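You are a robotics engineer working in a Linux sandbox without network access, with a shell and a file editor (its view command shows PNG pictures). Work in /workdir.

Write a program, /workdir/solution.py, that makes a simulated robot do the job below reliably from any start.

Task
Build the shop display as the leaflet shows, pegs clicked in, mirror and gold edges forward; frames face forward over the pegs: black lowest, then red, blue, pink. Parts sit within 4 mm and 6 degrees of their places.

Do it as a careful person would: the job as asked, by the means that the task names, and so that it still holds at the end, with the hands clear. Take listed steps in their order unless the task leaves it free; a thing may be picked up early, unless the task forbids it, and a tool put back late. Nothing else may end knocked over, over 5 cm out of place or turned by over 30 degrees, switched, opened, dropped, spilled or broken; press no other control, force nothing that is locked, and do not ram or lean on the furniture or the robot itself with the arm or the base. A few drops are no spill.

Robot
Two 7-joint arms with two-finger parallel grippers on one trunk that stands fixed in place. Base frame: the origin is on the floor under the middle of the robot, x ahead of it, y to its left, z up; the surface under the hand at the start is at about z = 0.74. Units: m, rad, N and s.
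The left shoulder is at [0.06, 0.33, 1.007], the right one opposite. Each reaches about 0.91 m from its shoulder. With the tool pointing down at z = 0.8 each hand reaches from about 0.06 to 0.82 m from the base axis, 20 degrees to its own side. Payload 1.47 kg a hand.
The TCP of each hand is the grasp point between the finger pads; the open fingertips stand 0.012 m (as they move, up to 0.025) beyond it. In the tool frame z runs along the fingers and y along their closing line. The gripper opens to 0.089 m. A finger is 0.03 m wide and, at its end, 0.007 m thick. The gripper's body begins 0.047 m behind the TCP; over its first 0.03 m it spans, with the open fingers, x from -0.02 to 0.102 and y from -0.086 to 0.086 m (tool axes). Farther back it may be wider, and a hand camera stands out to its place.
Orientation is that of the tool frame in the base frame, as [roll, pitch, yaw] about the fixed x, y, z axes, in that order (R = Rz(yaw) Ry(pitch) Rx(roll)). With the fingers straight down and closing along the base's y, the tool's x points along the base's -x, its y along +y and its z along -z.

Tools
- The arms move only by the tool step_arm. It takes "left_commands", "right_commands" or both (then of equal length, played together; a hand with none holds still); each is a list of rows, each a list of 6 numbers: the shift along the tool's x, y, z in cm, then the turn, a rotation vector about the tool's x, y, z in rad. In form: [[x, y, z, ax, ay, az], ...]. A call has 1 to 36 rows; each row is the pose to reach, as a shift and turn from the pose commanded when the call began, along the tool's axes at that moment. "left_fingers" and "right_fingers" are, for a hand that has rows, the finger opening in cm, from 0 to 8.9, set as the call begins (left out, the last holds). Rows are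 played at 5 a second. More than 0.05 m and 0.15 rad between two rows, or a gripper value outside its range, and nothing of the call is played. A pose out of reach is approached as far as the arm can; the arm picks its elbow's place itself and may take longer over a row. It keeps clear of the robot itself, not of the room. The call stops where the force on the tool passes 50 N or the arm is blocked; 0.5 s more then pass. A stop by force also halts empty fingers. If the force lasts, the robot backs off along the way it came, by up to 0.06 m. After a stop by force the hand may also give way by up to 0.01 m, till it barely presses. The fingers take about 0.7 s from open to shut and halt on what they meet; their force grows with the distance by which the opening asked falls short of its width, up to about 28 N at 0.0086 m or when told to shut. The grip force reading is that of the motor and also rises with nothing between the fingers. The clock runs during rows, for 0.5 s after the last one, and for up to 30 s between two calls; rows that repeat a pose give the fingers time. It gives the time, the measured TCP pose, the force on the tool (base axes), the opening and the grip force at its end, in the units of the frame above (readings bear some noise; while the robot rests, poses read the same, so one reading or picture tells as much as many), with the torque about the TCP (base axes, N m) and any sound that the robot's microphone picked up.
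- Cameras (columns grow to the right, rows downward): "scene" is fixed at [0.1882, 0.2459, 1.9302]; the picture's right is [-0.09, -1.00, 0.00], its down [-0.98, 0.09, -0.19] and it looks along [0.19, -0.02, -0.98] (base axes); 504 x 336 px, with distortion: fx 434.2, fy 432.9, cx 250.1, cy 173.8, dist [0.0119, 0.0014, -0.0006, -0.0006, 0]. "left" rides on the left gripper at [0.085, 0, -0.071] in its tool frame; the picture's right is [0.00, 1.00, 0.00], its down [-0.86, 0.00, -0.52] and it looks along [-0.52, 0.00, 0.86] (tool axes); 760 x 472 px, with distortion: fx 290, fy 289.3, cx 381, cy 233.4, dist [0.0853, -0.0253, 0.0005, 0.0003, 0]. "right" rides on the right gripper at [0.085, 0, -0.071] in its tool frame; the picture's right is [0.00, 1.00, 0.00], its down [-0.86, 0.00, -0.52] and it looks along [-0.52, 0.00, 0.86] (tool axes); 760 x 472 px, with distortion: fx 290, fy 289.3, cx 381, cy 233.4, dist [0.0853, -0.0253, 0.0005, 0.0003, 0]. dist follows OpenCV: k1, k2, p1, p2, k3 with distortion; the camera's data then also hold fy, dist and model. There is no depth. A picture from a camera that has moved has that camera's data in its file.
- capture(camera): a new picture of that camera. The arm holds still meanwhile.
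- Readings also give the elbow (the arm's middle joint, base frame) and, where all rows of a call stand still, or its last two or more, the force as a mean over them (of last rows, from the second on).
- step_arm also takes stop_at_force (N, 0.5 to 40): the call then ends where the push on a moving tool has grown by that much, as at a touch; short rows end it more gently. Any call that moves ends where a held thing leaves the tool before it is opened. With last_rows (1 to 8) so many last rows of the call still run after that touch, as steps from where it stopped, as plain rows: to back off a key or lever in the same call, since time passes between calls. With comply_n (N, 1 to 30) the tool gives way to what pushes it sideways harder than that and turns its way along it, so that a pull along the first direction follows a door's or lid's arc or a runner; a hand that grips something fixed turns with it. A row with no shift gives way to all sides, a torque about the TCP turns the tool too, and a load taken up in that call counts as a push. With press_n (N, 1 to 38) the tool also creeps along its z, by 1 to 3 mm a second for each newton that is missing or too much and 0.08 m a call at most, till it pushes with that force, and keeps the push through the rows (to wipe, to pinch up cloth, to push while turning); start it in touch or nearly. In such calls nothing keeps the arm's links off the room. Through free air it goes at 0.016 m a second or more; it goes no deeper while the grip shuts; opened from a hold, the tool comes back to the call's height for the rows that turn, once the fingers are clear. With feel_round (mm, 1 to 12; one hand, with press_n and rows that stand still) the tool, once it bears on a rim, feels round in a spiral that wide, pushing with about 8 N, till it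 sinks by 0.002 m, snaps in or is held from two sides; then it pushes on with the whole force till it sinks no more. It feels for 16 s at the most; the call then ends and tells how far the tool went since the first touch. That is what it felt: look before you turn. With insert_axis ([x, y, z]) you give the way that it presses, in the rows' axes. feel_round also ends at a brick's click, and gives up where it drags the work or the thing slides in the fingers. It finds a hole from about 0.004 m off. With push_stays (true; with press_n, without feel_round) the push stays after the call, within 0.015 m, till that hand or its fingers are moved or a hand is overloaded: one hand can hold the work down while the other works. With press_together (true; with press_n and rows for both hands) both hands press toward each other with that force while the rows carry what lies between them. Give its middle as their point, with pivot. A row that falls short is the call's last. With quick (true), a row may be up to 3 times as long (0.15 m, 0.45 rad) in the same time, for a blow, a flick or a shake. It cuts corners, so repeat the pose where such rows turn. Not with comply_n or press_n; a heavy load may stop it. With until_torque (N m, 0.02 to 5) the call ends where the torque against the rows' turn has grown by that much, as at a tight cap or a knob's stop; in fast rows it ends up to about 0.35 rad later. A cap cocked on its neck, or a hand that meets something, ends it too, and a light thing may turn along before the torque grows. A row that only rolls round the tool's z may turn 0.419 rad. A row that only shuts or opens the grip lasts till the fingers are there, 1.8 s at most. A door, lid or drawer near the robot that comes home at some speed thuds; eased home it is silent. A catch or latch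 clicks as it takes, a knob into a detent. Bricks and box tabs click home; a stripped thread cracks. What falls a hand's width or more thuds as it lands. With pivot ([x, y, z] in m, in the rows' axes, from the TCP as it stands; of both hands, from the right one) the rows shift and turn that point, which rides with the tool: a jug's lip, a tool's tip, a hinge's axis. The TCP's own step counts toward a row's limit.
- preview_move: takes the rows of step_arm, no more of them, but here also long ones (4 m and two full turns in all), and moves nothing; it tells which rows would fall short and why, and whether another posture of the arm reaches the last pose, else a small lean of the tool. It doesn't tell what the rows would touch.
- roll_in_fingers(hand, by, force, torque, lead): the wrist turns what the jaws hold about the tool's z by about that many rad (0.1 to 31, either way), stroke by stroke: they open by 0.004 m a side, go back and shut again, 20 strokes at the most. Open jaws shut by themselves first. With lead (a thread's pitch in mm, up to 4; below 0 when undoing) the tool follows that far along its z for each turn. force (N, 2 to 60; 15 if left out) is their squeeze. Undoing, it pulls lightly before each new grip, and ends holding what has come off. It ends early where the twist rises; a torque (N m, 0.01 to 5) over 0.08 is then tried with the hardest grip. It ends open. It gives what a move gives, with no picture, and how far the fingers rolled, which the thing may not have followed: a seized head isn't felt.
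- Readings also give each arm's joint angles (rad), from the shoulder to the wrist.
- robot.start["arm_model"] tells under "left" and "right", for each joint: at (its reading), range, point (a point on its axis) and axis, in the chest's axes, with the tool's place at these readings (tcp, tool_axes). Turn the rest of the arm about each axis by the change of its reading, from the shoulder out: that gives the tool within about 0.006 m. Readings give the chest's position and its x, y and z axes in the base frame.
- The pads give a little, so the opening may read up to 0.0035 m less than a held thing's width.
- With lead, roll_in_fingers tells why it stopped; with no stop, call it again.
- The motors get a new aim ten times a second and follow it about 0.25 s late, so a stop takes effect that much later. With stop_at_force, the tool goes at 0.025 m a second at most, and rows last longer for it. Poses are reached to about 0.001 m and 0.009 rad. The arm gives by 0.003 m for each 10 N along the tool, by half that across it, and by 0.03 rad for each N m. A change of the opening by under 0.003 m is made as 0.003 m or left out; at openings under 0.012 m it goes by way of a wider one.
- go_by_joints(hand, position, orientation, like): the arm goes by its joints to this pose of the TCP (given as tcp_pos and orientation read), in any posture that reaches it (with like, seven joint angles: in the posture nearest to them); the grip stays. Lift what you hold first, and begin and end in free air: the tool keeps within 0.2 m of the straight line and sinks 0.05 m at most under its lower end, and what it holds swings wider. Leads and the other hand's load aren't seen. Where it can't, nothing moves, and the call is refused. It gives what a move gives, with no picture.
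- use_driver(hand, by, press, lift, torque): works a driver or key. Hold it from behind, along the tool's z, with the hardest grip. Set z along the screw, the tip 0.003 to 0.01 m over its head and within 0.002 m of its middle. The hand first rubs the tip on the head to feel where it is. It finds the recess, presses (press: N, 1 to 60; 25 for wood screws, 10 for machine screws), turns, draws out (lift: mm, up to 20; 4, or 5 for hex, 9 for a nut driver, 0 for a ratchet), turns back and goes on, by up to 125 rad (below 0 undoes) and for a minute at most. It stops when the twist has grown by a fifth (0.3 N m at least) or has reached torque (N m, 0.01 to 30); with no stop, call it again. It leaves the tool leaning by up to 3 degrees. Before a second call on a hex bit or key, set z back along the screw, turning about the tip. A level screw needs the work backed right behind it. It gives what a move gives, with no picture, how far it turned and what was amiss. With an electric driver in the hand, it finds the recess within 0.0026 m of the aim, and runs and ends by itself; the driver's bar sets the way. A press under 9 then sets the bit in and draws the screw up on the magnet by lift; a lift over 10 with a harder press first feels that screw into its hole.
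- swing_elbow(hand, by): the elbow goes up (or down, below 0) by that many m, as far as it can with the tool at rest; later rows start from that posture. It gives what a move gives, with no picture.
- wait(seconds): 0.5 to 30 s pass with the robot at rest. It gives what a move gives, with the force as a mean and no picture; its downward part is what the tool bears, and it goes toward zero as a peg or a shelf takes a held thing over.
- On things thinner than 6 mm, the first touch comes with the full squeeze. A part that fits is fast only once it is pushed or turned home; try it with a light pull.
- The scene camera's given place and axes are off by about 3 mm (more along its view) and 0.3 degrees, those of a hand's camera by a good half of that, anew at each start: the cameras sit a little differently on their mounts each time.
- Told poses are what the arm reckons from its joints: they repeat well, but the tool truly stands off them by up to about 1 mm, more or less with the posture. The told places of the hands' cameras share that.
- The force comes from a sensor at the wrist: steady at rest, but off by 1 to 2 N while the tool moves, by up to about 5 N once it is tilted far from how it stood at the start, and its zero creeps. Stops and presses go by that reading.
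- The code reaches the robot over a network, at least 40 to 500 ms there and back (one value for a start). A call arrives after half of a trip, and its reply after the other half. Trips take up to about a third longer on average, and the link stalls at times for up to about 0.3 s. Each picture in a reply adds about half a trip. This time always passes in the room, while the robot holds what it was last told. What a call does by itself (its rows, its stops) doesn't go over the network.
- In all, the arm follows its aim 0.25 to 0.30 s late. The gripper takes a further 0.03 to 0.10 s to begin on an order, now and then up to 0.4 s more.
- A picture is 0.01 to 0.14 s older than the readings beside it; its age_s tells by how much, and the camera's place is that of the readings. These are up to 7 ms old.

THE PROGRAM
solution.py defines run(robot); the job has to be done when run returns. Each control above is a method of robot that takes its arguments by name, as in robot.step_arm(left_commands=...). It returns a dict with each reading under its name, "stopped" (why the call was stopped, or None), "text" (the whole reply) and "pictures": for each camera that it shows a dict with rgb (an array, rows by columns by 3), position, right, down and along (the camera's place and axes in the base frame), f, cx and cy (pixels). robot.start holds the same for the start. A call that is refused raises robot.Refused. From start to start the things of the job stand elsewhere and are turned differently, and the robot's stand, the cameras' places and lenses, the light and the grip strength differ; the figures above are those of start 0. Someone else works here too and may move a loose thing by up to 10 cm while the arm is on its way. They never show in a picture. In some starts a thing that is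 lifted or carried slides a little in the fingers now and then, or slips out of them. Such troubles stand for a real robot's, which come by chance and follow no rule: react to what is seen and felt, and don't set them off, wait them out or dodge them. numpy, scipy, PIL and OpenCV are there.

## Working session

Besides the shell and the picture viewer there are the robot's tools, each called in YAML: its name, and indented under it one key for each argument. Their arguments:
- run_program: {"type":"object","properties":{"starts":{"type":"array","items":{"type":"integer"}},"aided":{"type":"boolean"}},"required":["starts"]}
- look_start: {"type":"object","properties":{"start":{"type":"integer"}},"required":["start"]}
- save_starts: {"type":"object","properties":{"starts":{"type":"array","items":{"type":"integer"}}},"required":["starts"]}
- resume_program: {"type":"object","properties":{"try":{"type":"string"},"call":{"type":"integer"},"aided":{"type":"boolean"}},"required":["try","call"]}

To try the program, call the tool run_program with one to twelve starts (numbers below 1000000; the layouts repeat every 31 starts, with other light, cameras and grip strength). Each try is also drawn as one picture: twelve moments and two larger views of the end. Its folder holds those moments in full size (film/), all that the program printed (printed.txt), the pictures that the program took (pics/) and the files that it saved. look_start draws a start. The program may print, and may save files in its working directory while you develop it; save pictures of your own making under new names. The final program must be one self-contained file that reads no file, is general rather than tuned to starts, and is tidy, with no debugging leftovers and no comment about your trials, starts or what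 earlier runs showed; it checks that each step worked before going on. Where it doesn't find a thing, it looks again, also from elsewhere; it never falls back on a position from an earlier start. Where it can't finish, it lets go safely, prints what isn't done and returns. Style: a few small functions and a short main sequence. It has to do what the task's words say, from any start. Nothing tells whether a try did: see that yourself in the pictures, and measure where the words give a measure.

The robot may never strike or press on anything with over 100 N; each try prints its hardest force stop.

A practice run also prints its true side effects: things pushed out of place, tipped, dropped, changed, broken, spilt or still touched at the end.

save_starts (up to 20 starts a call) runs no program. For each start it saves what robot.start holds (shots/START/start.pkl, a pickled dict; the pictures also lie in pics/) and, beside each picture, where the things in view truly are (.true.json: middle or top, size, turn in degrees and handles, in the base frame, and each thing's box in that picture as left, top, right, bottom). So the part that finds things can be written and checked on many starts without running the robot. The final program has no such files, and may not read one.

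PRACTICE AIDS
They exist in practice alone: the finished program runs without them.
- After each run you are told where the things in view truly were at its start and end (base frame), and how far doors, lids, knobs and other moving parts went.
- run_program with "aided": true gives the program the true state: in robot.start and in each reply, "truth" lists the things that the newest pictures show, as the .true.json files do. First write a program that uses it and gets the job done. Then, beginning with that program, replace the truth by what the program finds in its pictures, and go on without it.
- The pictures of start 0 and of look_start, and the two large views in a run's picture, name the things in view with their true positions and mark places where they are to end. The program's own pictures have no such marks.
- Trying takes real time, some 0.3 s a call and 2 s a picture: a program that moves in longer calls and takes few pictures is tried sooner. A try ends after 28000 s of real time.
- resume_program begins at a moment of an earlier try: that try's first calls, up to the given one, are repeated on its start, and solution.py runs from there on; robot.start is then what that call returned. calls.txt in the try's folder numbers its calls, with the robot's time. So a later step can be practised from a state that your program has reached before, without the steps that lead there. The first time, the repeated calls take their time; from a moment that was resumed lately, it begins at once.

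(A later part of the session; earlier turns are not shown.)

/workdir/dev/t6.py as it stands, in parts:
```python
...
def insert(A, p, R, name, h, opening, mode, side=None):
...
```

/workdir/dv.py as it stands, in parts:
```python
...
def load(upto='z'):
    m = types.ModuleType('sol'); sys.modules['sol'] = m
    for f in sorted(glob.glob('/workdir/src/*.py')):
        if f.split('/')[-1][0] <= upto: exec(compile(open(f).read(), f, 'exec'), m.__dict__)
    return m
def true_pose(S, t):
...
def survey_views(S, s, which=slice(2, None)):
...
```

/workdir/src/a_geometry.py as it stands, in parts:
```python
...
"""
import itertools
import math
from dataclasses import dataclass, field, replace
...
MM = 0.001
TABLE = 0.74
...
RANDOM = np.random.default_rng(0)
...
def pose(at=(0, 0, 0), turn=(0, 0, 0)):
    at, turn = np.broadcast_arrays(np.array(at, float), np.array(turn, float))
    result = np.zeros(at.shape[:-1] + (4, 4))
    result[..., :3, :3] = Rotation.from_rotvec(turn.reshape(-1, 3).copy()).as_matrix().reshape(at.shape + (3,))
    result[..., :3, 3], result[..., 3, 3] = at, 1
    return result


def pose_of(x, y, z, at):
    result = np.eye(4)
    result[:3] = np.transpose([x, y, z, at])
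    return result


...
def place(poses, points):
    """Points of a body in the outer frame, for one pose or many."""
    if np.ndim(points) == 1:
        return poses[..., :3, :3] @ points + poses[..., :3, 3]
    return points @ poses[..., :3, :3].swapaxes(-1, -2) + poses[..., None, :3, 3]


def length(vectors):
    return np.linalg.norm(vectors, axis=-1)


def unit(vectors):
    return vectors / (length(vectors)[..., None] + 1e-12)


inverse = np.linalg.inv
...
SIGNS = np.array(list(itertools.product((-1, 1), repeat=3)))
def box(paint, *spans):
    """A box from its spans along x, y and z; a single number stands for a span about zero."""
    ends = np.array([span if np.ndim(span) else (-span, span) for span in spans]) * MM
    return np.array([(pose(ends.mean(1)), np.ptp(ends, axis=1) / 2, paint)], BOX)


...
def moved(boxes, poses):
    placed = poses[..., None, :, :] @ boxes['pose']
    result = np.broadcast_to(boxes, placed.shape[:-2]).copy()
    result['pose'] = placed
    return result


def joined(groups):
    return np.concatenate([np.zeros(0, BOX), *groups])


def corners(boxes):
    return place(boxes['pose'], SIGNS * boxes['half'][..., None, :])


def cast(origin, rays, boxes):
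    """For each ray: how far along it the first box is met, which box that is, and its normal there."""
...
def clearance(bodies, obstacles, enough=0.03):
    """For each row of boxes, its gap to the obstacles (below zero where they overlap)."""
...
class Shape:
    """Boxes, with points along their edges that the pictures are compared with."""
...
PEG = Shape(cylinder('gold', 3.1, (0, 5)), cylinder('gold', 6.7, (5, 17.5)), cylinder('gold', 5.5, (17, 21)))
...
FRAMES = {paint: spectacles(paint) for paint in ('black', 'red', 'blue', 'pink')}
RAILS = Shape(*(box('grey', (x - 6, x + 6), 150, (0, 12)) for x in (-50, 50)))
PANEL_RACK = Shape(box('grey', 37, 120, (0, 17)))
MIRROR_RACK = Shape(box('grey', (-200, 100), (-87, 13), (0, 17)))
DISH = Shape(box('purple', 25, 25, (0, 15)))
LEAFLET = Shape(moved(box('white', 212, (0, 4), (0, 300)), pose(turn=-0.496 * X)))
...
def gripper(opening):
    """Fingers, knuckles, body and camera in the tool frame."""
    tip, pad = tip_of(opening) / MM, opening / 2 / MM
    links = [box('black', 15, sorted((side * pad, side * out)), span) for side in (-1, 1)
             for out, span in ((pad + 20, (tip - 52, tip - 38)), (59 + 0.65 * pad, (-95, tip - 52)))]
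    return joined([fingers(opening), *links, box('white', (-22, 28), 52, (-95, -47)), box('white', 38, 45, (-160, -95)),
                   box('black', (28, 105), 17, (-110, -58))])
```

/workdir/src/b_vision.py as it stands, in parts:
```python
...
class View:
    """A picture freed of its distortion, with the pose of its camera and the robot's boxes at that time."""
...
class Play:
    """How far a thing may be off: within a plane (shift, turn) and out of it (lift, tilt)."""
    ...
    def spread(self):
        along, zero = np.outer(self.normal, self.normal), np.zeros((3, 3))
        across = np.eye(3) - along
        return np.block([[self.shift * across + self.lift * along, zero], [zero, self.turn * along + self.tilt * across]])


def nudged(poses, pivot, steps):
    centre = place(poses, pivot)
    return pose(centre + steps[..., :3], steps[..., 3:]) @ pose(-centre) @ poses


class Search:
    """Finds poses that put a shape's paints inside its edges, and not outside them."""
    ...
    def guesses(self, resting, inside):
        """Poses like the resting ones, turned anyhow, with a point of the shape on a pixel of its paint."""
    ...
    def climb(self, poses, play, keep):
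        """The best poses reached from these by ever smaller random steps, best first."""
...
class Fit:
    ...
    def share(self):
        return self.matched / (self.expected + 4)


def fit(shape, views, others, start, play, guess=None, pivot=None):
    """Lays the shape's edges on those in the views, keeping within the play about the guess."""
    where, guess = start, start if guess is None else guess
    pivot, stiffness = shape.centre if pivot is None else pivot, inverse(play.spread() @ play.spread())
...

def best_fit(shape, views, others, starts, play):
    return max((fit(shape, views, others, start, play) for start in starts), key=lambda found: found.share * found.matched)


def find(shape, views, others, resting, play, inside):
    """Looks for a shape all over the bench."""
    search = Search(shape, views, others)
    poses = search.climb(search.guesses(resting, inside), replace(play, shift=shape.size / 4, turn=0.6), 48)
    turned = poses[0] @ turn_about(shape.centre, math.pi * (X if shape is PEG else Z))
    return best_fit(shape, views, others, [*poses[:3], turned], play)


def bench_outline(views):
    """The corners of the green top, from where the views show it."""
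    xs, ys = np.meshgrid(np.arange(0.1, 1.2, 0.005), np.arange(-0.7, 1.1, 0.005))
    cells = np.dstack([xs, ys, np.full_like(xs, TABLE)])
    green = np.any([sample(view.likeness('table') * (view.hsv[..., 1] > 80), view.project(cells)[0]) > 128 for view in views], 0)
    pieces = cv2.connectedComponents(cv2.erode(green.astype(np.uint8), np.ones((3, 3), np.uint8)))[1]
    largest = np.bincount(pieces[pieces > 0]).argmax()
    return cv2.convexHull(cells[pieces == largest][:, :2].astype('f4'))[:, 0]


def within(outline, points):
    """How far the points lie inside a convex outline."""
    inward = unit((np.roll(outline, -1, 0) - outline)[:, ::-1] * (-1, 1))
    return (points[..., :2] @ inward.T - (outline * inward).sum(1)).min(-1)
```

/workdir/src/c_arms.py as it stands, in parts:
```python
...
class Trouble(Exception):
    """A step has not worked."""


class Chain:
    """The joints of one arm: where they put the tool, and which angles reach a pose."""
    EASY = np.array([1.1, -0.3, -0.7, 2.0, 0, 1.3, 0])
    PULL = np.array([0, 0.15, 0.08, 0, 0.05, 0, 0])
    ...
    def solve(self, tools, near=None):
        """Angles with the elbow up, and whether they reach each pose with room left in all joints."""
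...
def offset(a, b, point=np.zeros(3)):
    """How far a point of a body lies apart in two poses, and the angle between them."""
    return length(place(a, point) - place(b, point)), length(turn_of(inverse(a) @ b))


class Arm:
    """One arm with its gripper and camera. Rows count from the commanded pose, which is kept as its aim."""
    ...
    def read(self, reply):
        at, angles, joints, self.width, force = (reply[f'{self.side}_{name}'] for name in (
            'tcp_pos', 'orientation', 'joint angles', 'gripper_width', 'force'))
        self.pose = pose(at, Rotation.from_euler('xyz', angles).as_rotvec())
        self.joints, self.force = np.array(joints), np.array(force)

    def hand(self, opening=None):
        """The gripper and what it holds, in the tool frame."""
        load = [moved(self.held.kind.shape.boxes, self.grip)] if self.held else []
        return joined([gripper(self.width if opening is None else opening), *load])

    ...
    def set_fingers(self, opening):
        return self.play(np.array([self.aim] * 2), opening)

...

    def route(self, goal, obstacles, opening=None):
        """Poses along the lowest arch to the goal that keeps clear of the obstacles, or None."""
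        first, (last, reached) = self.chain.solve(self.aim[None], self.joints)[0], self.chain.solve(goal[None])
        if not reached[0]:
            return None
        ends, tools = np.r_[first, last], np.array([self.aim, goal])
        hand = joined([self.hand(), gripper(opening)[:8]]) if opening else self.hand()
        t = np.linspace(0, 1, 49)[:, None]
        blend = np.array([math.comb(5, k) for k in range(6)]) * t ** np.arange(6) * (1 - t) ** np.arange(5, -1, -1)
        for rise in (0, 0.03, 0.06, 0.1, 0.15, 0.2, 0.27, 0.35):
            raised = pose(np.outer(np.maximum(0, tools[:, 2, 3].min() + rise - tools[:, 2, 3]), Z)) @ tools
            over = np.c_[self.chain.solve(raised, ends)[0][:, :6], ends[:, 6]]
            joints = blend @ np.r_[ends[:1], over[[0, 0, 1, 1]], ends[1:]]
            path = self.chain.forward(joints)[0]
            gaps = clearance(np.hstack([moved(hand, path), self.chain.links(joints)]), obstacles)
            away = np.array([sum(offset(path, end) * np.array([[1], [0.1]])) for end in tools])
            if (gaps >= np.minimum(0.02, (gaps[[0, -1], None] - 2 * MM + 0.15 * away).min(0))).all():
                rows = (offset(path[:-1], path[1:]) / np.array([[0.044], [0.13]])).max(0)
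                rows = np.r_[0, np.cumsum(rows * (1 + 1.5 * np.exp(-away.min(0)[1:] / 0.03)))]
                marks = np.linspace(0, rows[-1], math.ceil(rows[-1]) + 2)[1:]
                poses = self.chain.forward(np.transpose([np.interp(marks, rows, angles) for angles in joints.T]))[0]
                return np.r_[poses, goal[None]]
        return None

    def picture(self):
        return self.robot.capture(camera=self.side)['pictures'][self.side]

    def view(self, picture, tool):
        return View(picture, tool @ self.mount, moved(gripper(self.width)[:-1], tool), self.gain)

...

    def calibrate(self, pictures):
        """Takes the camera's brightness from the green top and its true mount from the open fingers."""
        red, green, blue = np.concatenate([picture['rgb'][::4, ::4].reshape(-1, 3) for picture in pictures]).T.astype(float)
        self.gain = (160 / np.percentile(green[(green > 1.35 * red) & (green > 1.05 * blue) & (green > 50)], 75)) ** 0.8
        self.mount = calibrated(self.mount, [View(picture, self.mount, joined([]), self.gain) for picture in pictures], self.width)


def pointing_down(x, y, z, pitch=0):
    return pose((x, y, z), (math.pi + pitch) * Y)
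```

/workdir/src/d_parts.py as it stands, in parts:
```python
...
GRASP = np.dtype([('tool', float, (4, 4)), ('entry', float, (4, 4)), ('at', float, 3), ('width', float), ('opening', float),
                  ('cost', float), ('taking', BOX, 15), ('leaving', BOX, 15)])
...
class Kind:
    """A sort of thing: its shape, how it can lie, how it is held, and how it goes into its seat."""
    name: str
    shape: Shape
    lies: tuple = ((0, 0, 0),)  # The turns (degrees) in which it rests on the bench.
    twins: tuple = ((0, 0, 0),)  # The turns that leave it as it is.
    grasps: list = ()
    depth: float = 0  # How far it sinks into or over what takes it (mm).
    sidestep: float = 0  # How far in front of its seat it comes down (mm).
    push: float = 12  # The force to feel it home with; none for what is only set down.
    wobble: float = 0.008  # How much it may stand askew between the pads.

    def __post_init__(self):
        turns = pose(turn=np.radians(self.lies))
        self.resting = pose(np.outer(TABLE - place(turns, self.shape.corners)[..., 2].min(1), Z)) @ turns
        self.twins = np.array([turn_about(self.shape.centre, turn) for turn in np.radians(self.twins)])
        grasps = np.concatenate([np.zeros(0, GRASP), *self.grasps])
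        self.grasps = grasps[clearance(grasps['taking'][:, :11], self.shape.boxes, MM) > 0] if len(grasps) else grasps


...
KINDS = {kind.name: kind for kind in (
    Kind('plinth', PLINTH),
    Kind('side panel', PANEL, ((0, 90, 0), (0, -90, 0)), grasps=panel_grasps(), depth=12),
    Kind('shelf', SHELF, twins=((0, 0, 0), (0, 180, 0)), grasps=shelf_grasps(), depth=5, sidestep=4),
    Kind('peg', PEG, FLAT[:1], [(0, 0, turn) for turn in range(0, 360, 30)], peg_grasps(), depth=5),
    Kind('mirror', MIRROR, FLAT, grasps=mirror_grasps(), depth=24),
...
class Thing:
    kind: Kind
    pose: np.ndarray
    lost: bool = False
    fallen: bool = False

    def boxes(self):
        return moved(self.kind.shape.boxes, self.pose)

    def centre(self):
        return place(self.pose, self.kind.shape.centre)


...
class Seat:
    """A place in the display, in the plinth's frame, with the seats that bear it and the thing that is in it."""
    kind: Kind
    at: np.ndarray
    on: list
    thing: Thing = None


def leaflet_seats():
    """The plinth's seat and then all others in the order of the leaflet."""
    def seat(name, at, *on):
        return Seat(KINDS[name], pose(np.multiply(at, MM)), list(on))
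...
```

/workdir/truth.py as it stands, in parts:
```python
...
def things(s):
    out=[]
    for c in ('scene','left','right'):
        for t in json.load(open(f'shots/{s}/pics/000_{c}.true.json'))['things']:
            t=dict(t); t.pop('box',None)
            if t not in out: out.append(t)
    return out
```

```bash
cd /workdir; python - <<'E'
import re
for s in (0,1):
    L=open(f'runs/013_start{s}/log.txt').read().split('\n')
    i=0
    while i<len(L)-3:
        if L[i].startswith('refused'): print(L[i]); i+=1; continue
        g=lambda l:[float(x) for x in re.findall(r'-?\d+\.\d*',l)]
        p,n,t=g(L[i+1]),g(L[i+2]),g(L[i+3]); f=lambda v:' '.join(f'{v[k]:.1f}' for k in(0,2,4,5,6))
        print(re.sub(r' +',' ',L[i])[:230].replace(' None []',''),'|P',f(p),'|N',f'{n[2]:.1f} {n[6]:.1f}','|T',f(t)); i+=4
E
```

```text
0 [ 0.32 -0.09 0.99] [ 0.54 -0.71 -0.45] 36 20.2 [1.11 3.08] None ["left joints allow a turn about the tool's z of: [4.363, -3.142]"]  |P 1.3 -0.1 0.4 -0.6 1.3 |N 0.5 1.4 |T 1.9 -0.7 0.5 -0.7 1.1
1 [0.32 0.41 0.96] [ 0.1 0.71 -0.7 ] 25 5.9 [0.35 6.13] None ["left joints allow a turn about the tool's z of: [4.887, -2.443]"]  |P 0.7 -0.3 -0.9 1.5 1.6 |N -0.0 1.5 |T 0.3 0.1 -0.8 1.3 1.5
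2 [0.53 0.43 0.97] [ 0. 0. -1.] 23 5.3 [0.48 6.51] None ["left joints allow a turn about the tool's z of: [5.76, -0.175]"]  |P 0.7 -0.9 0.0 1.1 2.7 |N -0.4 2.7 |T -0.0 -0.2 0.0 1.1 2.7
3 [0.51 0.41 0.99] [ 0.37 0.81 -0.45] 27 6.2 [0.79 2.08] None ["left joints allow a turn about the tool's z of: [4.538, -1.571]"]  |P 0.8 -0.6 -1.4 1.2 1.5 |N 0.1 1.5 |T 0.2 0.1 -1.3 1.1 1.5
4 [0.42 0.46 1. ] [ 0. 0. -1.] 27 6.1 [0.67 2.36] None ["left joints allow a turn about the tool's z of: [2.094, -5.061]"]  |P 0.5 -0.8 -0.3 1.2 -1.7 |N -0.4 -1.9 |T 0.4 -0.7 -0.3 1.2 -1.8
5 [0.36 0.1 0.98] [ 0.18 -0.35 -0.92] 19 4.6 [0.24 4.93] None ["left joints allow a turn about the tool's z of: [1.047, -6.283]"]  |P 1.1 -0.5 -0.1 0.7 -2.8 |N -0.3 -2.9 |T 1.1 -0.5 -0.2 0.7 -2.7
6 [0.44 0.19 0.99] [ 0.7 0.17 -0.7 ] 13 3.3 [0.62 3.03] None ["left joints allow a turn about the tool's z of: [0.524, -6.283]"]  |P 0.8 -0.2 -1.2 0.7 -2.6 |N -0.2 -2.6 |T 0.7 -0.2 -1.1 0.7 -2.6
7 [0.48 0.29 0.98] [-0.23 0.86 -0.45] 43 10.0 [0.72 4.29] None ["left joints allow a turn about the tool's z of: [4.712, -1.571]"]  |P 1.0 -0.6 -0.6 1.8 1.4 |N -0.2 1.5 |T 0.7 -0.2 -0.7 1.8 1.5
8 [0.44 0.37 0.98] [ 0.05 0.39 -0.92] 19 4.8 [0.49 4.69] None ["left joints allow a turn about the tool's z of: [6.283, -0.349]"]  |P 0.8 -0.6 -0.7 1.2 2.8 |N -0.3 2.8 |T 0.5 -0.3 -0.6 1.2 2.8
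9 [0.41 0.1 1. ] [ 0. 0. -1.] 45 10.5 [0.52 2.6 ] None ["left joints allow a turn about the tool's z of: [1.92, -5.061]"]  |P 1.2 -0.6 -0.1 1.2 -1.9 |N -0.2 -2.0 |T 1.5 -0.8 -0.2 1.2 -1.9
10 [0.36 0.2 0.98] [ 0.34 -0.18 -0.92] 8 2.3 [0.87 5.34] None ["left joints allow a turn about the tool's z of: [1.92, -5.76]"]  |P 0.8 -0.3 -0.4 0.8 -1.7 |N -0.6 -1.4 |T 1.0 -0.6 -0.6 0.9 -1.5
11 [0.42 0.41 0.98] [ 0. 0. -1.] 9 2.5 [0.64 3.55] None ["left joints allow a turn about the tool's z of: [0.873, -6.109]"]  |P 0.6 -0.7 -0.3 1.2 -2.9 |N -0.9 -2.7 |T 1.1 -1.0 -0.7 1.4 -2.5
12 [0.36 0.07 0.99] [ 0. 0. -1.] 13 3.3 [0.69 4.07] None ["left joints allow a turn about the tool's z of: [1.92, -5.236]"]  |P 1.3 -0.5 -0.2 1.2 -2.0 |N -0.9 -1.8 |T 1.5 -0.7 -0.3 1.2 -1.9
13 [0.6 0.45 0.96] [ 0. 0. -1.] 15 3.8 [0.55 2.99] None ["left joints allow a turn about the tool's z of: [0.698, -5.934]"]  |P 0.4 -0.7 0.2 1.2 -2.4 |N -1.1 -2.5 |T 0.7 -1.1 0.5 1.2 -2.5
14 [0.56 0.18 0.99] [ 0.07 -0.71 -0.7 ] 48 11.2 [0.7 4.49] None ["left joints allow a turn about the tool's z of: [5.76, -0.349]"]  |P 0.8 -0.9 1.0 1.2 2.9 |N -0.9 2.9 |T 1.3 -1.6 1.4 1.7 2.7
15 [0.58 0.58 0.97] [ 0.54 0.71 -0.45] 34 7.7 [0.49 4.61] None ["left joints allow a turn about the tool's z of: [5.061, -4.363]"]  |P 0.4 -0.8 -1.9 0.5 1.4 |N -1.6 -1.3 |T 1.0 -1.5 0.0 -0.3 0.1
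16 [0.32 0.59 0.99] [ 0.14 -0.36 -0.92] 22 5.1 [0.67 2.14] None ["left joints allow a turn about the tool's z of: [2.618, -4.887]"]  |P 0.2 -1.1 -0.0 1.4 -1.5 |N -2.2 -2.1 |T 0.4 -1.2 -0.2 1.4 -1.4
17 [0.4 0.44 0.97] [ 0. 0. -1.] 35 7.9 [0.84 5.25] None ["left joints allow a turn about the tool's z of: [6.283, -0.524]"]  |P 0.5 -0.7 -0.3 1.2 2.8 |N -0.8 2.9 |T -0.2 -0.1 -0.0 1.1 2.5
18 [ 0.53 -0.07 0.99] [ 0. 0. -1.] 22 5.1 [0.71 7.44] None ["left joints allow a turn about the tool's z of: [4.712, -1.745]"]  |P 1.0 -0.5 0.2 1.4 1.1 |N 0.4 1.4 |T 0.5 0.4 -0.2 1.4 1.4
19 [ 0.72 -0.1 0.98] [ 0.72 -0.01 -0.7 ] 15 3.8 [0.6 4.35] None ["left joints allow a turn about the tool's z of: [5.76, -1.222]"]  |P 1.0 -0.6 -0.2 0.5 2.3 |N 0.1 2.6 |T 0.8 -0.1 -0.7 0.6 2.6
20 [ 0.39 -0.04 0.97] [ 0. 0. -1.] 12 3.3 [0.92 6.25] None ["left joints allow a turn about the tool's z of: [5.76, -0.175]"]  |P 1.4 -0.6 0.1 1.1 2.8 |N 0.1 2.8 |T 0.8 0.0 -0.0 1.1 2.8
21 [ 0.53 -0.02 0.96] [ 0.57 0.43 -0.7 ] 47 10.9 [0.48 4.83] None ["left joints allow a turn about the tool's z of: [1.222, -4.887]"]  |P 1.3 -0.5 -0.7 1.1 -2.0 |N -0.1 -1.9 |T 0.7 0.3 -1.0 1.3 -1.9
0 [ 0.37 -0.56 0.97] [-0.09 0.38 -0.92] 51 24.2 [0.34 4.72] None ["right joints allow a turn about the tool's z of: [2.094, -4.712]"]  |P 0.9 -1.5 -0.1 1.4 2.1 |N -1.4 2.6 |T 0.6 -1.4 0.3 1.5 1.8
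1 [ 0.5 -0.28 0.95] [ 0.1 0.38 -0.92] 39 9.4 [0.47 4.96] None ["right joints allow a turn about the tool's z of: [4.887, -2.269]"]  |P 1.0 -1.0 0.3 0.9 -1.7 |N -1.0 -1.7 |T 1.4 -1.3 -0.3 0.9 -1.3
2 [ 0.4 -0.08 0.99] [ 0.36 -0.15 -0.92] 32 7.2 [0.48 2.57] None ["right joints allow a turn about the tool's z of: [0.349, -6.283]"]  |P 1.2 -0.4 -0.6 1.0 2.9 |N -0.7 3.0 |T 0.7 0.0 -0.4 1.0 2.8
3 [ 0.62 -0.5 0.98] [-0.13 -0.71 -0.7 ] 15 3.8 [0.4 3.26] None ["right joints allow a turn about the tool's z of: [2.094, -4.887]"]  |P 0.5 -0.7 -0.5 1.2 1.7 |N -0.4 1.8 |T 0.3 -0.4 -0.7 1.3 1.8
4 [ 0.56 -0.43 0.96] [ 0. 0. -1.] 30 6.9 [0.54 2.3 ] None ["right joints allow a turn about the tool's z of: [4.363, -1.745]"]  |P 0.6 -0.8 0.1 1.1 -1.4 |N -0.3 -1.4 |T -0.2 -0.0 0.0 1.1 -1.3
5 [ 0.69 -0.11 0.99] [ 0. 0. -1.] 19 4.7 [0.39 4.3 ] None ["right joints allow a turn about the tool's z of: [5.934, -0.524]"]  |P 0.5 -0.4 0.3 1.6 -2.8 |N 0.2 -2.6 |T 0.2 0.3 -0.2 1.6 -2.5
6 [ 0.6 -0.46 0.98] [ 0. 0. -1.] 47 10.9 [0.42 2.58] None ["right joints allow a turn about the tool's z of: [1.571, -5.061]"]  |P 0.3 -0.7 0.2 1.2 1.9 |N 0.1 2.1 |T 0.3 -0.7 0.2 1.2 1.9
7 [ 0.31 -0.21 0.97] [ 0. 0. -1.] 50 11.6 [0.25 2.87] None ["right joints allow a turn about the tool's z of: [6.283, -1.571]"]  |P 0.9 -0.4 -0.3 1.2 -2.6 |N -0.2 -2.7 |T 1.0 -0.5 -0.3 1.3 -2.5
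8 [ 0.49 -0.14 0.99] [ 0.09 -0.89 -0.45] 14 3.6 [0.72 1.34] None ["right joints allow a turn about the tool's z of: [6.283, -0.175]"]  |P 1.2 -0.5 -0.6 1.8 -2.9 |N -0.4 -2.9 |T 1.2 -0.5 -0.6 1.8 -2.9
9 [ 0.62 -0.33 0.95] [ 0. 0. -1.] 26 6.1 [0.57 0.59] None ["right joints allow a turn about the tool's z of: [4.887, -1.745]"]  |P 0.5 -0.6 0.2 1.2 -1.4 |N -0.6 -1.4 |T 0.7 -0.8 0.3 1.2 -1.4
10 [ 0.51 -0.3 1. ] [ 0.72 -0. -0.7 ] 23 5.6 [0.75 3.32] None ["right joints allow a turn about the tool's z of: [6.283, -0.698]"]  |P 0.3 -0.4 -1.0 0.1 -2.6 |N -0.7 -2.4 |T 0.7 -0.7 -1.3 0.3 -2.4
11 [ 0.42 -0.25 0.98] [ 0. 0. -1.] 12 3.2 [0.22 1.84] None ["right joints allow a turn about the tool's z of: [6.109, -1.047]"]  |P 0.9 -0.6 -0.3 1.2 -2.8 |N -0.7 -2.8 |T 1.1 -0.7 -0.3 1.2 -2.8
12 [ 0.41 -0.45 0.96] [ 0.71 0.12 -0.7 ] 27 6.3 [0.33 3.01] None ["right joints allow a turn about the tool's z of: [5.061, -2.793]"]  |P 0.1 -0.8 -0.3 0.3 -0.9 |N -1.0 -0.6 |T 0.1 -0.7 -0.0 0.2 -1.1
13 [ 0.39 -0.24 0.97] [ 0. 0. -1.] 21 5.0 [0.29 6.86] None ["right joints allow a turn about the tool's z of: [6.283, -2.094]"]  |P 0.9 -0.6 -0.3 1.2 -1.8 |N -0.3 -2.0 |T 0.8 -0.5 -0.2 1.1 -1.9
14 [ 0.66 -0.46 0.96] [ 0. 0. -1.] 13 3.5 [0.44 3.25] None ["right joints allow a turn about the tool's z of: [6.109, -0.349]"]  |P 0.2 -0.5 0.3 1.3 -2.7 |N -0.8 -2.8 |T 0.3 -0.7 0.4 1.3 -2.8
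15 [ 0.75 -0.19 0.96] [ 0.88 -0.15 -0.45] 29 6.6 [0.52 5.52] None ["right joints allow a turn about the tool's z of: [4.189, -6.109]"]  |P 1.2 -1.1 -0.1 -0.3 0.8 |N -1.1 0.9 |T 0.9 -0.6 1.1 -0.3 -0.5
16 [ 0.31 -0.02 0.97] [ 0.17 0.35 -0.92] 28 6.4 [0.76 5.81] None ["right joints allow a turn about the tool's z of: [5.934, -1.745]"]  |P 1.3 -0.4 -0.2 0.6 -1.9 |N -0.6 -1.8 |T 1.3 -0.4 -0.2 0.6 -1.9
17 [ 0.72 -0.26 0.96] [-0.03 -0.39 -0.92] 16 4.1 [0.82 3.79] None ["right joints allow a turn about the tool's z of: [6.109, -0.175]"]  |P 0.5 -0.5 0.0 1.6 -2.9 |N -0.7 -2.9 |T 0.5 -0.6 0.1 1.6 -2.9
18 [ 0.55 -0.04 0.97] [ 0. 0. -1.] 23 5.4 [0.64 2.59] None ["right joints allow a turn about the tool's z of: [4.014, -2.618]"]  |P 1.0 -0.6 0.2 1.2 -0.4 |N -0.5 -0.4 |T 1.3 -1.0 0.5 1.3 -0.6
19 [ 0.48 -0.28 0.97] [ 0. 0. -1.] 10 2.8 [0.55 4.28] None ["right joints allow a turn about the tool's z of: [3.665, -3.142]"]  |P 0.9 -0.8 -0.2 1.1 -0.6 |N -1.1 -0.4 |T 1.3 -1.1 -0.4 1.1 -0.4
20 [ 0.35 -0.27 0.99] [-0.11 -0.37 -0.92] 28 6.7 [0.64 3.72] None ["right joints allow a turn about the tool's z of: [6.109, -1.222]"]  |P 1.0 -0.5 -0.5 1.6 -2.9 |N -0.7 -2.8 |T 1.8 -0.9 -0.8 1.9 -2.5
21 [ 0.41 -0.43 0.96] [-0.16 -0.36 -0.92] 44 10.4 [0.5 6.38] None ["right joints allow a turn about the tool's z of: [1.571, -5.061]"]  |P 0.7 -0.7 -0.6 1.3 1.5 |N -1.1 1.9 |T 0.6 -0.6 -0.6 1.3 1.5
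```

```bash
cd /workdir; python - <<'E'
b=open('src/b_vision.py').read()
old=b[b.index('def best_fit'):b.index('def bench_outline')]
new='''def best_fit(shape, views, others, starts, play):
    return max((fit(shape, views, others, start, play) for start in starts), key=lambda found: found.worth)


def turned_round(shape, where):
    return nudged(where, shape.centre, np.r_[0, 0, 0, math.pi * Z])


def refit(shape, views, others, starts, play, roam):
    """The fit at the first of these poses, unless one within the roaming play of any of them is clearly better."""
    near = fit(shape, views, others, starts[0], play)
    steps = RANDOM.normal(size=(300, len(starts), 6)) @ roam.spread()
    poses = Search(shape, views, others).climb(nudged(np.array(starts), shape.centre, steps).reshape(-1, 4, 4), roam, 12)
    far = best_fit(shape, views, others, poses[:2], play)
    return far if far.worth > 1.15 * near.worth + 0.5 else near


def find(shape, views, others, resting, play, inside):
    """Looks for a shape wherever its centre is inside, in poses like the resting ones."""
    search = Search(shape, views, others)
    poses = search.climb(search.guesses(resting, inside), replace(play, shift=shape.size / 4, turn=0.6), 48)
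    return best_fit(shape, views, others, [*poses[:3], turned_round(shape, poses[0])], play)


'''
b=b.replace(old,new).replace('''        return self.matched / (self.expected + 4)
''','''        return self.matched / (self.expected + 4)

    @property
    def worth(self):
        return self.share * self.matched
''')
open('src/b_vision.py','w').write(b)
c=open('src/c_arms.py').read()
c=c.replace("def route(self, goal, obstacles, opening=None):","def route(self, goal, obstacles):").replace("        ends, tools = np.r_[first, last], np.array([self.aim, goal])\n        hand = joined([self.hand(), gripper(opening)[:8]]) if opening else self.hand()\n","        ends, tools, hand = np.r_[first, last], np.array([self.aim, goal]), self.hand()\n")
c=c.replace('''    def hand(self, opening=None):''','''    def hand(self):''').replace("gripper(self.width if opening is None else opening)","gripper(self.width)")
old=c[c.index('    def view(self'):c.index('    def calibrate')]
c=c.replace(old,'''    def view(self, picture, tool, in_the_way=()):
        return View(picture, tool @ self.mount, joined([moved(gripper(self.width)[:-1], tool), *in_the_way]), self.gain)

''')
open('src/c_arms.py','w').write(c)
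a=open('src/a_geometry.py').read()
a=a.replace("import itertools\n","import functools\nimport itertools\n")
open('src/a_geometry.py','w').write(a)
E
cat > src/e_bench.py <<'E'


# ---------------------------------------------------------------- keeping track of the bench

TOP = box('table', (-300, 1500), 1500, (0, TABLE / MM))
SEEN = 0.3  # The share of its edges from which a thing counts as seen.
STOCK = (  # Things that are looked for together, each with its place in the group (mm).
    [(KINDS['plinth'], (0, 0, 0))],
    [(Kind('panel rack', PANEL_RACK), (0, 0, 0)), *((KINDS['side panel'], (x, 0, 4)) for x in (-24, 24))],
    [(Kind('mirror rack', MIRROR_RACK), (0, 0, 0)), (KINDS['mirror'], (0, 0, 4)), (KINDS['name plate'], (0, -72, 6))],
    [(Kind('rails', RAILS), (0, 0, 0)), *((KINDS['shelf'], (0, 78 * k - 117, 12)) for k in range(4))],
    [(Kind('leaflet', LEAFLET), (0, 0, 0))],
    [(Kind('dish', DISH), (0, 0, 0))])
SINGLES = ['header', *(f'{paint} frame' for paint in FRAMES), *['peg'] * 4]
IN_RACK = {'header': pose((0, 0, TABLE + 6 * MM)), 'peg': pose((0, 0, TABLE + 12 * MM))}
LEVELS = TABLE + np.array([0, 12, 17, 20]) * MM


@functools.cache
def shape_of(*seats):
    return Shape(*(moved(seat.kind.shape.boxes, seat.at) for seat in seats))


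class Bench:
    """The arms, the things as they were last seen, and the seats of the display."""

    def __init__(self, robot):
        self.arms = [Arm(robot, side) for side in ('left', 'right')]
        self.seats, self.things, self.outline = leaflet_seats(), [], None

    @property
    def plinth(self):
        return self.seats[0].thing

    def other(self, arm):
        return self.arms[arm is self.arms[0]]

    def built(self):
        return [seat for seat in self.seats if seat.thing]

    def loose(self):
        seated = [seat.thing for seat in self.seats]
        return [thing for thing in self.things if len(thing.kind.grasps) and thing not in seated]

    def boxes(self, *without):
        return joined(thing.boxes() for thing in self.things if thing not in without and not thing.lost)

    def obstacles(self, arm):
        return joined([TOP, self.boxes(*(each.held for each in self.arms)), self.other(arm).boxes()])

    def sighted(self, thing):
        """The shape by which a thing is seen, and the boxes of all else. The plinth is seen with what is built on it."""
        if thing is not self.plinth:
            return thing.kind.shape, self.boxes(thing)
        firm = [seat for seat in self.built() if seat.kind.push]
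        return shape_of(*firm), self.boxes(*(seat.thing for seat in firm))

    def note(self, thing, where):
        thing.pose, thing.lost = where, False
        if thing is self.plinth:
            for seat in self.built():
                seat.thing.pose = where @ seat.at

    def look(self, arm):
        other = self.other(arm)
        return arm.view(arm.picture(), arm.pose, [moved(gripper(other.width), other.pose)])

    def travel(self, arm, goal, opening=None):
        """Takes a hand to a pose in free air, with the other arm out of the way unless it holds something."""
        other = self.other(arm)
        if not other.held and goal is not arm.home and offset(other.aim, other.home)[0] > 0.01:
            self.travel(other, other.home)
        narrower = opening if opening is not None and opening < arm.width else None
        for _ in range(4):
            poses = arm.route(goal, self.obstacles(arm))
            if poses is None:
                break
            arm.play(poses, narrower)
            if np.less(offset(arm.pose, goal), (2.5 * MM, 0.02)).all():
                return opening is not None and narrower is None and arm.set_fingers(opening)
            arm.aim = arm.pose
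        raise Trouble(f'the {arm.side} hand found no way')


def overview(bench):
    """Views of the whole bench from high above it, by each empty hand."""
    views = []
    for arm, outer, inner in zip(bench.arms, (0.55, -0.33), (0.22, -0.03)):
        shots = []
        for x, y, pitch in () if arm.held else ((0.38, inner, 0.35), (0.56, inner, 0), (0.56, outer, 0), (0.38, outer, 0.35)):
            bench.travel(arm, pointing_down(x, y, 1.11, pitch), 0.089)
            shots.append((arm.picture(), arm.pose))
        if bench.outline is None:
            arm.calibrate([picture for picture, _ in shots])
        views += [arm.view(*shot) for shot in shots]
    return views


def survey(bench, views):
    """Finds all things; those that don't show are marked as lost, to be looked for when they are needed."""
    bench.outline = bench_outline(views)

    def search(shape, resting):
        play = Play(shape.size / 20, 0.2, MM, 0.004)
        return find(shape, views, bench.boxes(), resting, play, lambda points: within(bench.outline, points) > -0.01)

    for group in STOCK:
        places = [pose(np.multiply(at, MM)) for _, at in group]
        found = search(Shape(*(moved(kind.shape.boxes, at) for (kind, _), at in zip(group, places))), pose([TABLE * Z]))
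        bench.things += [Thing(kind, found.pose @ at, found.share < 0.15) for (kind, _), at in zip(group, places)]
    bench.seats[0].thing = bench.things[0]
    for name in SINGLES:
        kind = KINDS[name]
        found = search(kind.shape, np.array([kind.resting[0]] * 2 + [IN_RACK.get(name, kind.resting[0])]))
        bench.things.append(Thing(kind, settled(kind, found.pose), found.share < SEEN))


def settled(kind, where):
    """The pose in which a thing lies exactly on a flat top, if it very nearly does."""
    centre = kind.shape.centre
    if kind.shape is PEG and abs(where[2, 2]) < 0.9:
        where = where @ pose(turn=-math.atan2(where[2, 0], where[2, 1]) * Z)
    for rest in (kind.resting[:, None] @ kind.twins[:2] if kind.shape is not PEG else kind.resting).reshape(-1, 4, 4):
        up = where[:3, :3] @ rest[2, :3]
        drops = LEVELS + place(rest, centre)[2] - TABLE - place(where, centre)[2]
        if up[2] > math.cos(0.08) and np.abs(drops).min() < 2.5 * MM:
            return nudged(where, centre, np.r_[drops[np.abs(drops).argmin()] * Z, np.cross(up, Z)])
    return where


def track(bench, thing, views, far=0.006):
    """Measures a thing again near its last place, and tells whether it is there."""
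    shape, others = bench.sighted(thing)
    starts = [thing.pose] if thing is bench.plinth else [thing.pose, turned_round(shape, thing.pose)]
    loose = 8 if thing.fallen else 1
    play = Play(3 * MM, 0.6 * MM / shape.size * 10, loose * MM, loose * 0.4 * MM / shape.size)
    roam = Play(far, 4 * MM / shape.size + far, *((3 * MM, 0.1) if thing.fallen else (0, 0)))
    found = refit(shape, views, others, starts, play, roam)
    if found.share > SEEN:
        bench.note(thing, found.pose if thing is bench.plinth else settled(thing.kind, found.pose))
    return found.share > SEEN


def track_held(bench, arm, view):
    """Measures how the held thing sits between the pads, where it may have slid."""
    thing, across = arm.held, arm.pose[:3, 1]
    shape, wobble = thing.kind.shape, thing.kind.wobble
    play, roam = Play(2 * MM, 2.5 * MM / shape.size, wobble * 0.04, wobble, across), Play(5 * MM, 0.1, 0, wobble, across)
    found = refit(shape, [view], bench.boxes(thing), [arm.pose @ arm.grip], play, roam)
    if found.share > SEEN:
        thing.pose, arm.grip = found.pose, inverse(arm.pose) @ found.pose
    return found.share > SEEN


def look_at(bench, points, distance, earlier=(), arms=None):
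    """A view of these points from a side that shows them and that the earlier views were not taken from."""
    centre, count, choices = points.mean(0), 150, []
    leans = RANDOM.normal(size=(count, 3)) * (0.4, 0.4, 0)
    turns = pose(turn=leans) @ pose(turn=np.outer(RANDOM.uniform(0, 2 * math.pi, count), Z)) @ pointing_down(0, 0, 0)
    for arm in arms or [arm for arm in bench.arms if not arm.held]:
        tools = pose(centre - place(turns @ arm.mount, distance * unit(Z - 0.15 * Y))) @ turns
        (joints, reached), eyes = arm.chain.solve(tools), place(tools, arm.mount[:3, 3])
        obstacles = joined([TOP, bench.boxes(arm.held)])
        reached &= clearance(np.hstack([moved(arm.hand(), tools), arm.chain.links(joints)]), obstacles) > 0.025
        for tool, angles, eye in zip(tools[reached], joints[reached], eyes[reached]):
            hidden = np.mean(cast(eye, points - eye, obstacles)[0] < 1 - 0.025 / distance)
            alike = sum(max(0, 0.9 - length(unit(eye - centre) - unit(view.camera[:3, 3] - centre))) for view in earlier)
            effort = np.abs(angles - arm.joints).max() + 3 * (offset(arm.aim, arm.home)[0] < 0.01)
            choices.append((6 * hidden + 5 * alike + 2 * abs(unit(eye - centre)[2] - 0.8) + 0.4 * effort, arm, tool))
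    for _, arm, tool in sorted(choices, key=lambda choice: choice[0])[:4]:
        with contextlib.suppress(NoWay):
            bench.travel(arm, tool)
            return bench.look(arm)
    raise Trouble('no place to look from')


def look_round(bench, points, distance, count=2):
    views = []
    for _ in range(count):
        views.append(look_at(bench, points, distance, views))
    return views


def tumbled(kind, highest):
    """Ways in which a dropped thing may lie: flat on a top, or askew on other things."""
    count = 600
    askew = RANDOM.random((count, 1)) < 0.5
    poses = pose(turn=RANDOM.normal(size=(count, 3)) * 0.5 * askew) @ RANDOM.choice(np.r_[kind.resting, [np.eye(4)]], count)
    levels = np.where(RANDOM.random(count) < 0.7, RANDOM.choice(LEVELS[[0, 0, 0, 2]], count), RANDOM.uniform(TABLE, highest, count))
    return pose(np.outer(levels - place(poses, kind.shape.corners)[..., 2].min(1), Z)) @ poses


def seek(bench, thing):
    """Looks for a lost thing round its last place, then all over the bench, and makes sure of it from nearby."""
    shape, others = bench.sighted(thing)
    last = np.r_[thing.centre()[:2], TABLE + 0.02]
    for radius, fallen in ((0.16, thing.fallen), (0.3, True), (2, False), (2, True)):
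        thing.fallen = fallen and thing is not bench.plinth
        views = overview(bench) if radius > 1 else look_round(bench, last + SIGNS * (0.05, 0.05, 0), 0.2 + radius * 0.7)
        near = others[length(others['pose'][:, :2, 3] - last[:2]) < radius]
        resting = tumbled(thing.kind, corners(near)[..., 2].max(initial=TABLE)) if thing.fallen else thing.kind.resting
        play = Play(shape.size / 20, 0.2, *((0.01, 0.3) if thing.fallen else (MM, 0.004)))
        found = find(shape, views, others, resting if thing.fallen else np.r_[resting[:1], [thing.pose]], play,
                     lambda points: (length(points[:, :2] - last[:2]) < radius) & (within(bench.outline, points) > -0.02))
        if found.share > 0.6 * SEEN:
            thing.pose = found.pose
            if track(bench, thing, look_round(bench, place(found.pose, shape.corners[::5]), 0.15 + shape.size / 2)):
                return
    raise Trouble(f'the {thing.kind.name} is nowhere to be seen')
E
python - <<'E'
e=open('/workdir/src/e_bench.py').read()
e=e.replace("raise Trouble(f'the {arm.side} hand found no way')","raise NoWay(f'the {arm.side} hand found no way')")
open('/workdir/src/e_bench.py','w').write(e)
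c=open('/workdir/src/c_arms.py').read()
c=c.replace('''    """A step has not worked."""
''','''    """A step has not worked."""


class NoWay(Trouble):
    """A hand can't get to a pose."""
''')
open('/workdir/src/c_arms.py','w').write(c)
a=open('/workdir/src/a_geometry.py').read()
a=a.replace("import functools\n","import contextlib\nimport functools\n")
open('/workdir/src/a_geometry.py','w').write(a)
E
cat > src/f_plans.py <<'E'


# ---------------------------------------------------------------- choosing hands and grasps

HOVER = 0.05
HANDOVER_COST, ASIDE_COST = 7, 5


@dataclass
class Hold:
    arm: Arm
    grasp: np.void


@dataclass
class Plan:
    """How a thing is picked, and either where it is put aside or how it gets to its seat."""
    cost: float = math.inf
    first: Hold = None
    spot: np.ndarray = None
    twin: np.ndarray = None
    second: Hold = None
    meeting: np.ndarray = None


def way_out(tools):
    """The steepest way up along the pads."""
    return unit(Z - tools[..., 2:3, 1] * tools[..., :3, 1] - 0.02 * tools[..., :3, 2])


def strain(joints):
    """A cost for a nearly stretched arm and for a wrist near the end of its turn."""
    return 4 * np.maximum(0, 1 - joints[:, 3]) + 3 * np.maximum(0, np.abs(joints[:, 6]) - 2.6)


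def hold_costs(arms, places, grasps, taking, obstacles):
    """By arm, place and grasp: the cost of taking or leaving a part there; infinite where the hand can't."""
    tools = (places[:, None] @ grasps['entry' if taking else 'tool']).reshape(-1, 4, 4)
    hands = moved(grasps['taking' if taking else 'leaving'], places[:, None]).reshape(len(tools), -1)
    lowest = hands['pose'][..., 2, 3] - (np.abs(hands['pose'][..., 2, :3]) * hands['half']).sum(-1)
    live, gaps, ways = np.flatnonzero(lowest.min(1) > TABLE + 0.5 * MM), np.full(len(tools), 6 * MM), way_out(tools)
    for rise in (0, 0.008, 0.018, 0.032, HOVER):
        if len(live):
            gaps[live] = np.minimum(gaps[live], clearance(moved(hands[live], pose(rise * ways[live])), obstacles, 6 * MM))
            live = live[gaps[live] > 0.5 * MM]
    costs = np.full((len(arms), len(tools)), math.inf)
    for row, arm in zip(costs, arms if len(live) else ()):
        joints, reached = arm.chain.solve(tools[live])
        above, reached_above = arm.chain.solve(pose(HOVER * ways[live]) @ tools[live], joints)
        reached &= reached_above & (clearance(arm.chain.links(joints), joined([TOP, obstacles]), MM) > 0)
        row[live[reached]] = (np.maximum(strain(joints), strain(above)) + 3 * (1 - gaps[live] / (6 * MM)) ** 2)[reached]
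    return costs.reshape(len(arms), len(places), -1) + grasps['cost']


def cheapest(costs, count):
    """The indices of the lowest finite costs."""
    order = np.argsort(costs, axis=None)[:count]
    return list(zip(*np.unravel_index(order[np.isfinite(costs.ravel()[order])], costs.shape)))


class Seating:
    """For each arm and grasp: what it costs to get the held part into its seat, if need be by the other hand."""

    def __init__(self, bench, seat, obstacles):
        self.grasps, twins = seat.kind.grasps, seat.kind.twins
        costs = hold_costs(bench.arms, bench.plinth.pose @ seat.at @ twins, self.grasps, False, obstacles) + seat.shunned[:, None]
        self.twins, self.direct = twins[costs.argmin(1)], costs.min(1)
        self.costs, self.takers = self.direct.copy(), np.full(self.direct.shape, -1)
        square = np.abs(self.grasps['entry'] - self.grasps['tool']).max((1, 2)) < 1e-6
        for hand, taker in cheapest(np.where(square, self.direct, math.inf), 24):
            gaps = clearance(self.grasps['leaving'], self.grasps['taking'][taker], 6 * MM)
            apart = self.grasps['tool'][:, :3, 2] @ self.grasps['tool'][taker, :3, 2] < 0.4
            costs = HANDOVER_COST + self.direct[hand, taker] + self.grasps['cost'] + 3 * (1 - gaps / (6 * MM)) ** 2
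            better = apart & (gaps > 1.5 * MM) & (costs < self.costs[1 - hand])
            self.costs[1 - hand, better], self.takers[1 - hand, better] = costs[better], taker


def meeting_place(bench, thing, first, second):
    """A low pose of the part, over a clear piece of the bench, in which both hands can hold it; or None."""
    count, holds = 400, (first, second)
    backs = [-hold.grasp['tool'][:3, 2] for hold in holds]
    across = unit(backs[0] - backs[1]) * first.arm.sign
    up = unit(np.cross(np.cross(across, backs[0] + backs[1] + 0.01 * first.grasp['tool'][:3, 0]), across))
    upright = inverse(pose_of(np.cross(across, up), across, up, thing.kind.shape.centre))
    places = pose(RANDOM.uniform((0.33, -0.25, 0.79), (0.62, 0.25, 1.08), (count, 3)), RANDOM.normal(size=(count, 3)) * 0.35) @ upright
    obstacles, centres = joined([TOP, bench.boxes(thing)]), place(places, thing.kind.shape.centre)
    below = moved(box('grey', 50, 50, (0, 100)), pose(centres * (1, 1, 0) + TABLE * Z))
    costs = 12 * centres[:, 2] - 30 * clearance(below, obstacles[1:], 0.06) + 30 * np.maximum(0, 0.15 - within(bench.outline, centres))
    costs[clearance(moved(thing.kind.shape.boxes, places), obstacles) < 0.025] = math.inf
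    links = []
    for hold in holds:
        tools = places @ hold.grasp['tool']
        for back in (HOVER, 0):
            joints, reached = hold.arm.chain.solve(tools @ pose(-back * Z))
            bodies = np.hstack([moved(hold.grasp['taking'][:11], pose(-back * tools[:, :3, 2]) @ places), hold.arm.chain.links(joints)])
            costs += np.where(reached & (clearance(bodies, obstacles) > 0.025), strain(joints) / 2, math.inf)
        links.append(bodies[:, 11:])
    return next((places[k] for k, in cheapest(costs, 30) if clearance(links[0][[k]], links[1][k])[0] > 0.02), None)


def plan_seating(bench, thing, picks, seating):
    for hand, grasp in cheapest(picks + seating.costs, 4):
        first, taker = Hold(bench.arms[hand], seating.grasps[grasp]), seating.takers[hand, grasp]
        plan = Plan((picks + seating.costs)[hand, grasp], first, twin=seating.twins[hand, grasp])
        if taker >= 0:
            plan.second, plan.twin = Hold(bench.arms[1 - hand], seating.grasps[taker]), seating.twins[1 - hand, taker]
            plan.meeting = meeting_place(bench, thing, first, plan.second)
        if taker < 0 or plan.meeting is not None:
            return plan
    return Plan()


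def free_spots(bench, thing, obstacles, count):
    """Resting poses of a thing on clear pieces of the bench, away from its edge."""
    kind, tries = thing.kind, 25 * count
    at = RANDOM.uniform(np.r_[bench.outline.min(0), 0], (0.78, bench.outline[:, 1].max(), 0), (tries, 3))
    spots = pose(at, np.outer(RANDOM.uniform(0, 2 * math.pi, tries), Z)) @ RANDOM.choice(kind.resting[:kind.safe], tries)
    spots = spots[within(bench.outline, place(spots, kind.hull['pose'][0, :3, 3] + SIGNS * kind.hull['half'])).min(1) > 0.035]
    return spots[clearance(moved(kind.hull, spots), obstacles) > 0.025][:count]


def plan_aside(bench, thing, picks, seating, later):
    """Puts a thing where it can be taken to its seat from, with the later obstacles round it."""
    now, grasps = bench.boxes(thing), thing.kind.grasps
    firsts = np.unique([grasp for row in picks for grasp, in cheapest(row, 8)])
    spots = free_spots(bench, thing, joined([now, later]), 240)
    if not len(firsts) or not len(spots):
        return Plan()
    puts = hold_costs(bench.arms, spots, grasps[firsts], False, now) + picks[:, None, firsts]
    keep = [k for k, in cheapest(puts.min((0, 2)) + 3 * RANDOM.random(len(spots)), 100)]
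    ups = np.unique(spots[:, 2, :3].round(2), axis=0)
    from_above = (grasps['entry'][:, :3, 2] @ ups.T).min(1) < -0.2
    seconds = np.unique([grasp for row in seating.costs for grasp, in cheapest(np.where(from_above, row, math.inf), 14)])
    if not keep or not len(seconds):
        return Plan()
    onward = (hold_costs(bench.arms, spots[keep], grasps[seconds], True, later) + seating.costs[:, None, seconds]).min((0, 2))
    edge = 20 * np.maximum(0, 0.12 - within(bench.outline, spots[keep, :3, 3]))
    costs = ASIDE_COST + puts[:, keep] + (onward + edge + length((spots[keep] - thing.pose)[:, :2, 3]))[:, None]
    for hand, spot, grasp in cheapest(costs, 1):
        return Plan(costs[hand, spot, grasp], Hold(bench.arms[hand], grasps[firsts[grasp]]), spots[keep[spot]])
    return Plan()


def pick_costs(bench, thing, obstacles):
    return hold_costs(bench.arms, thing.pose[None], thing.kind.grasps, True, obstacles)[:, 0] + thing.shunned


def best_plan(bench, thing, seating):
    obstacles = bench.boxes(thing)
    picks = pick_costs(bench, thing, obstacles)
    plan = plan_seating(bench, thing, picks, seating)
    if plan.cost > picks.min() + ASIDE_COST + seating.costs.min() + 2:
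        plan = min(plan, plan_aside(bench, thing, picks, seating, obstacles), key=lambda each: each.cost)
    return plan
E
python - <<'E'
d=open('/workdir/src/d_parts.py').read()
d=d.replace("""    wobble: float = 0.008  # How much it may stand askew between the pads.
""","""    wobble: float = 0.008  # How much it may stand askew between the pads.
    safe: int = 1  # In how many of its ways to lie it may be put aside.
""").replace("""        grasps = np.concatenate([np.zeros(0, GRASP), *self.grasps])
""","""        self.hull = box('grey', *np.c_[self.shape.corners.min(0), self.shape.corners.max(0)] / MM)
        grasps = np.concatenate([np.zeros(0, GRASP), *self.grasps])
""").replace("""    fallen: bool = False

""","""    fallen: bool = False

    def __post_init__(self):
        self.shunned = np.zeros((2, len(self.kind.grasps)))

""").replace("""    thing: Thing = None

""","""    thing: Thing = None

    def __post_init__(self):
        self.shunned = np.zeros((2, len(self.kind.grasps)))

""")
open('/workdir/src/d_parts.py','w').write(d)
E
cat > /tmp/s.py <<'E'
import sys; sys.path.insert(0,'/workdir')
from dv import *; from truth import things; import time,pickle
S=load('e'); np.set_printoptions(precision=1,suppress=True,linewidth=170); cv2.setNumThreads(1)
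for s in map(int,sys.argv[1:]):
    class R: start=pickle.load(open(f'/workdir/shots/{s}/start.pkl','rb'))
    V,_=survey_views(S,s); TT=[true_pose(S,t) for t in things(s)]; B=S.Bench(R); t0=time.time(); S.survey(B,V); line=f'{s:2d}'
    for t in B.things:
        key=[k for k in('plinth','side','shelf','mirror','header','plate','frame','peg') if k in t.kind.name and 'rack' not in t.kind.name]; c=t.kind.shape.centre*(key!=['frame'])
        if t.lost: line+=f' | {t.kind.name} LOST'; continue
        C=[T for kk,_,T in TT if [kk]==key]
        if C:
            T=min(C,key=lambda T:np.linalg.norm(S.place(T,c)-S.place(t.pose,c))); d=np.linalg.norm(S.place(T,c)-S.place(t.pose,c))*1000
            a=np.degrees(np.arccos(np.clip(T[:3,2]@t.pose[:3,2],-1,1))) if key==['peg'] else min(np.degrees(S.offset(T@w,t.pose)[1]) for w in t.kind.twins)
            if (d>4 or a>(15 if key==['peg'] else 3)) and not(key==['peg'] and d>25): line+=f' | {t.kind.name} {d:.0f}/{a:.0f}'
    print(line,f'{time.time()-t0:.0f}s',flush=True)
    pickle.dump((B.outline,[(t.kind.name,t.pose,t.lost) for t in B.things]),open(f'/workdir/view/sv{s}.pkl','wb'))
E
export OMP_NUM_THREADS=1; (python /tmp/s.py $(seq 0 2 30) > /tmp/s0.txt 2>&1 &  python /tmp/s.py $(seq 1 2 29) > /tmp/s1.txt 2>&1; wait); sort -n /tmp/s0.txt /tmp/s1.txt
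```

```text
 0 | header LOST | peg LOST | peg LOST | peg LOST 9s
 1 | peg LOST 10s
 2 | peg LOST | peg LOST 7s
 3 | peg LOST | peg LOST 9s
 4 | red frame LOST | peg LOST | peg LOST | peg LOST | peg LOST 10s
 5 | peg 2/178 | peg 4/178 10s
 6 | dish LOST | red frame LOST | pink frame LOST 9s
 7 | peg LOST 10s
 8 9s
 9 | plinth 5/0 | header 5/1 | peg LOST | peg LOST 9s
10 | plinth 5/0 8s
11 | black frame LOST 8s
12 | peg LOST 7s
13 | plinth 5/0 | side panel 4/0 | side panel 4/0 | peg LOST | peg LOST 7s
14 6s
15 5s
16 6s
17 | header 4/0 | peg LOST | peg LOST | peg LOST 8s
18 | peg LOST | peg LOST | peg LOST 9s
19 | peg 2/169 9s
20 | black frame LOST | peg LOST | peg LOST 9s
21 | dish LOST | red frame LOST | peg LOST 8s
22 | red frame LOST | pink frame 5/0 8s
23 | red frame LOST | peg LOST 8s
24 | red frame LOST | peg LOST 8s
25 | peg LOST | peg LOST | peg LOST 6s
26 | peg LOST | peg LOST 5s
27 | peg LOST | peg LOST | peg LOST | peg LOST 7s
28 | red frame LOST | peg LOST 8s
29 | red frame LOST | peg LOST | peg LOST | peg LOST 9s
30 | peg LOST | peg LOST 9s
```

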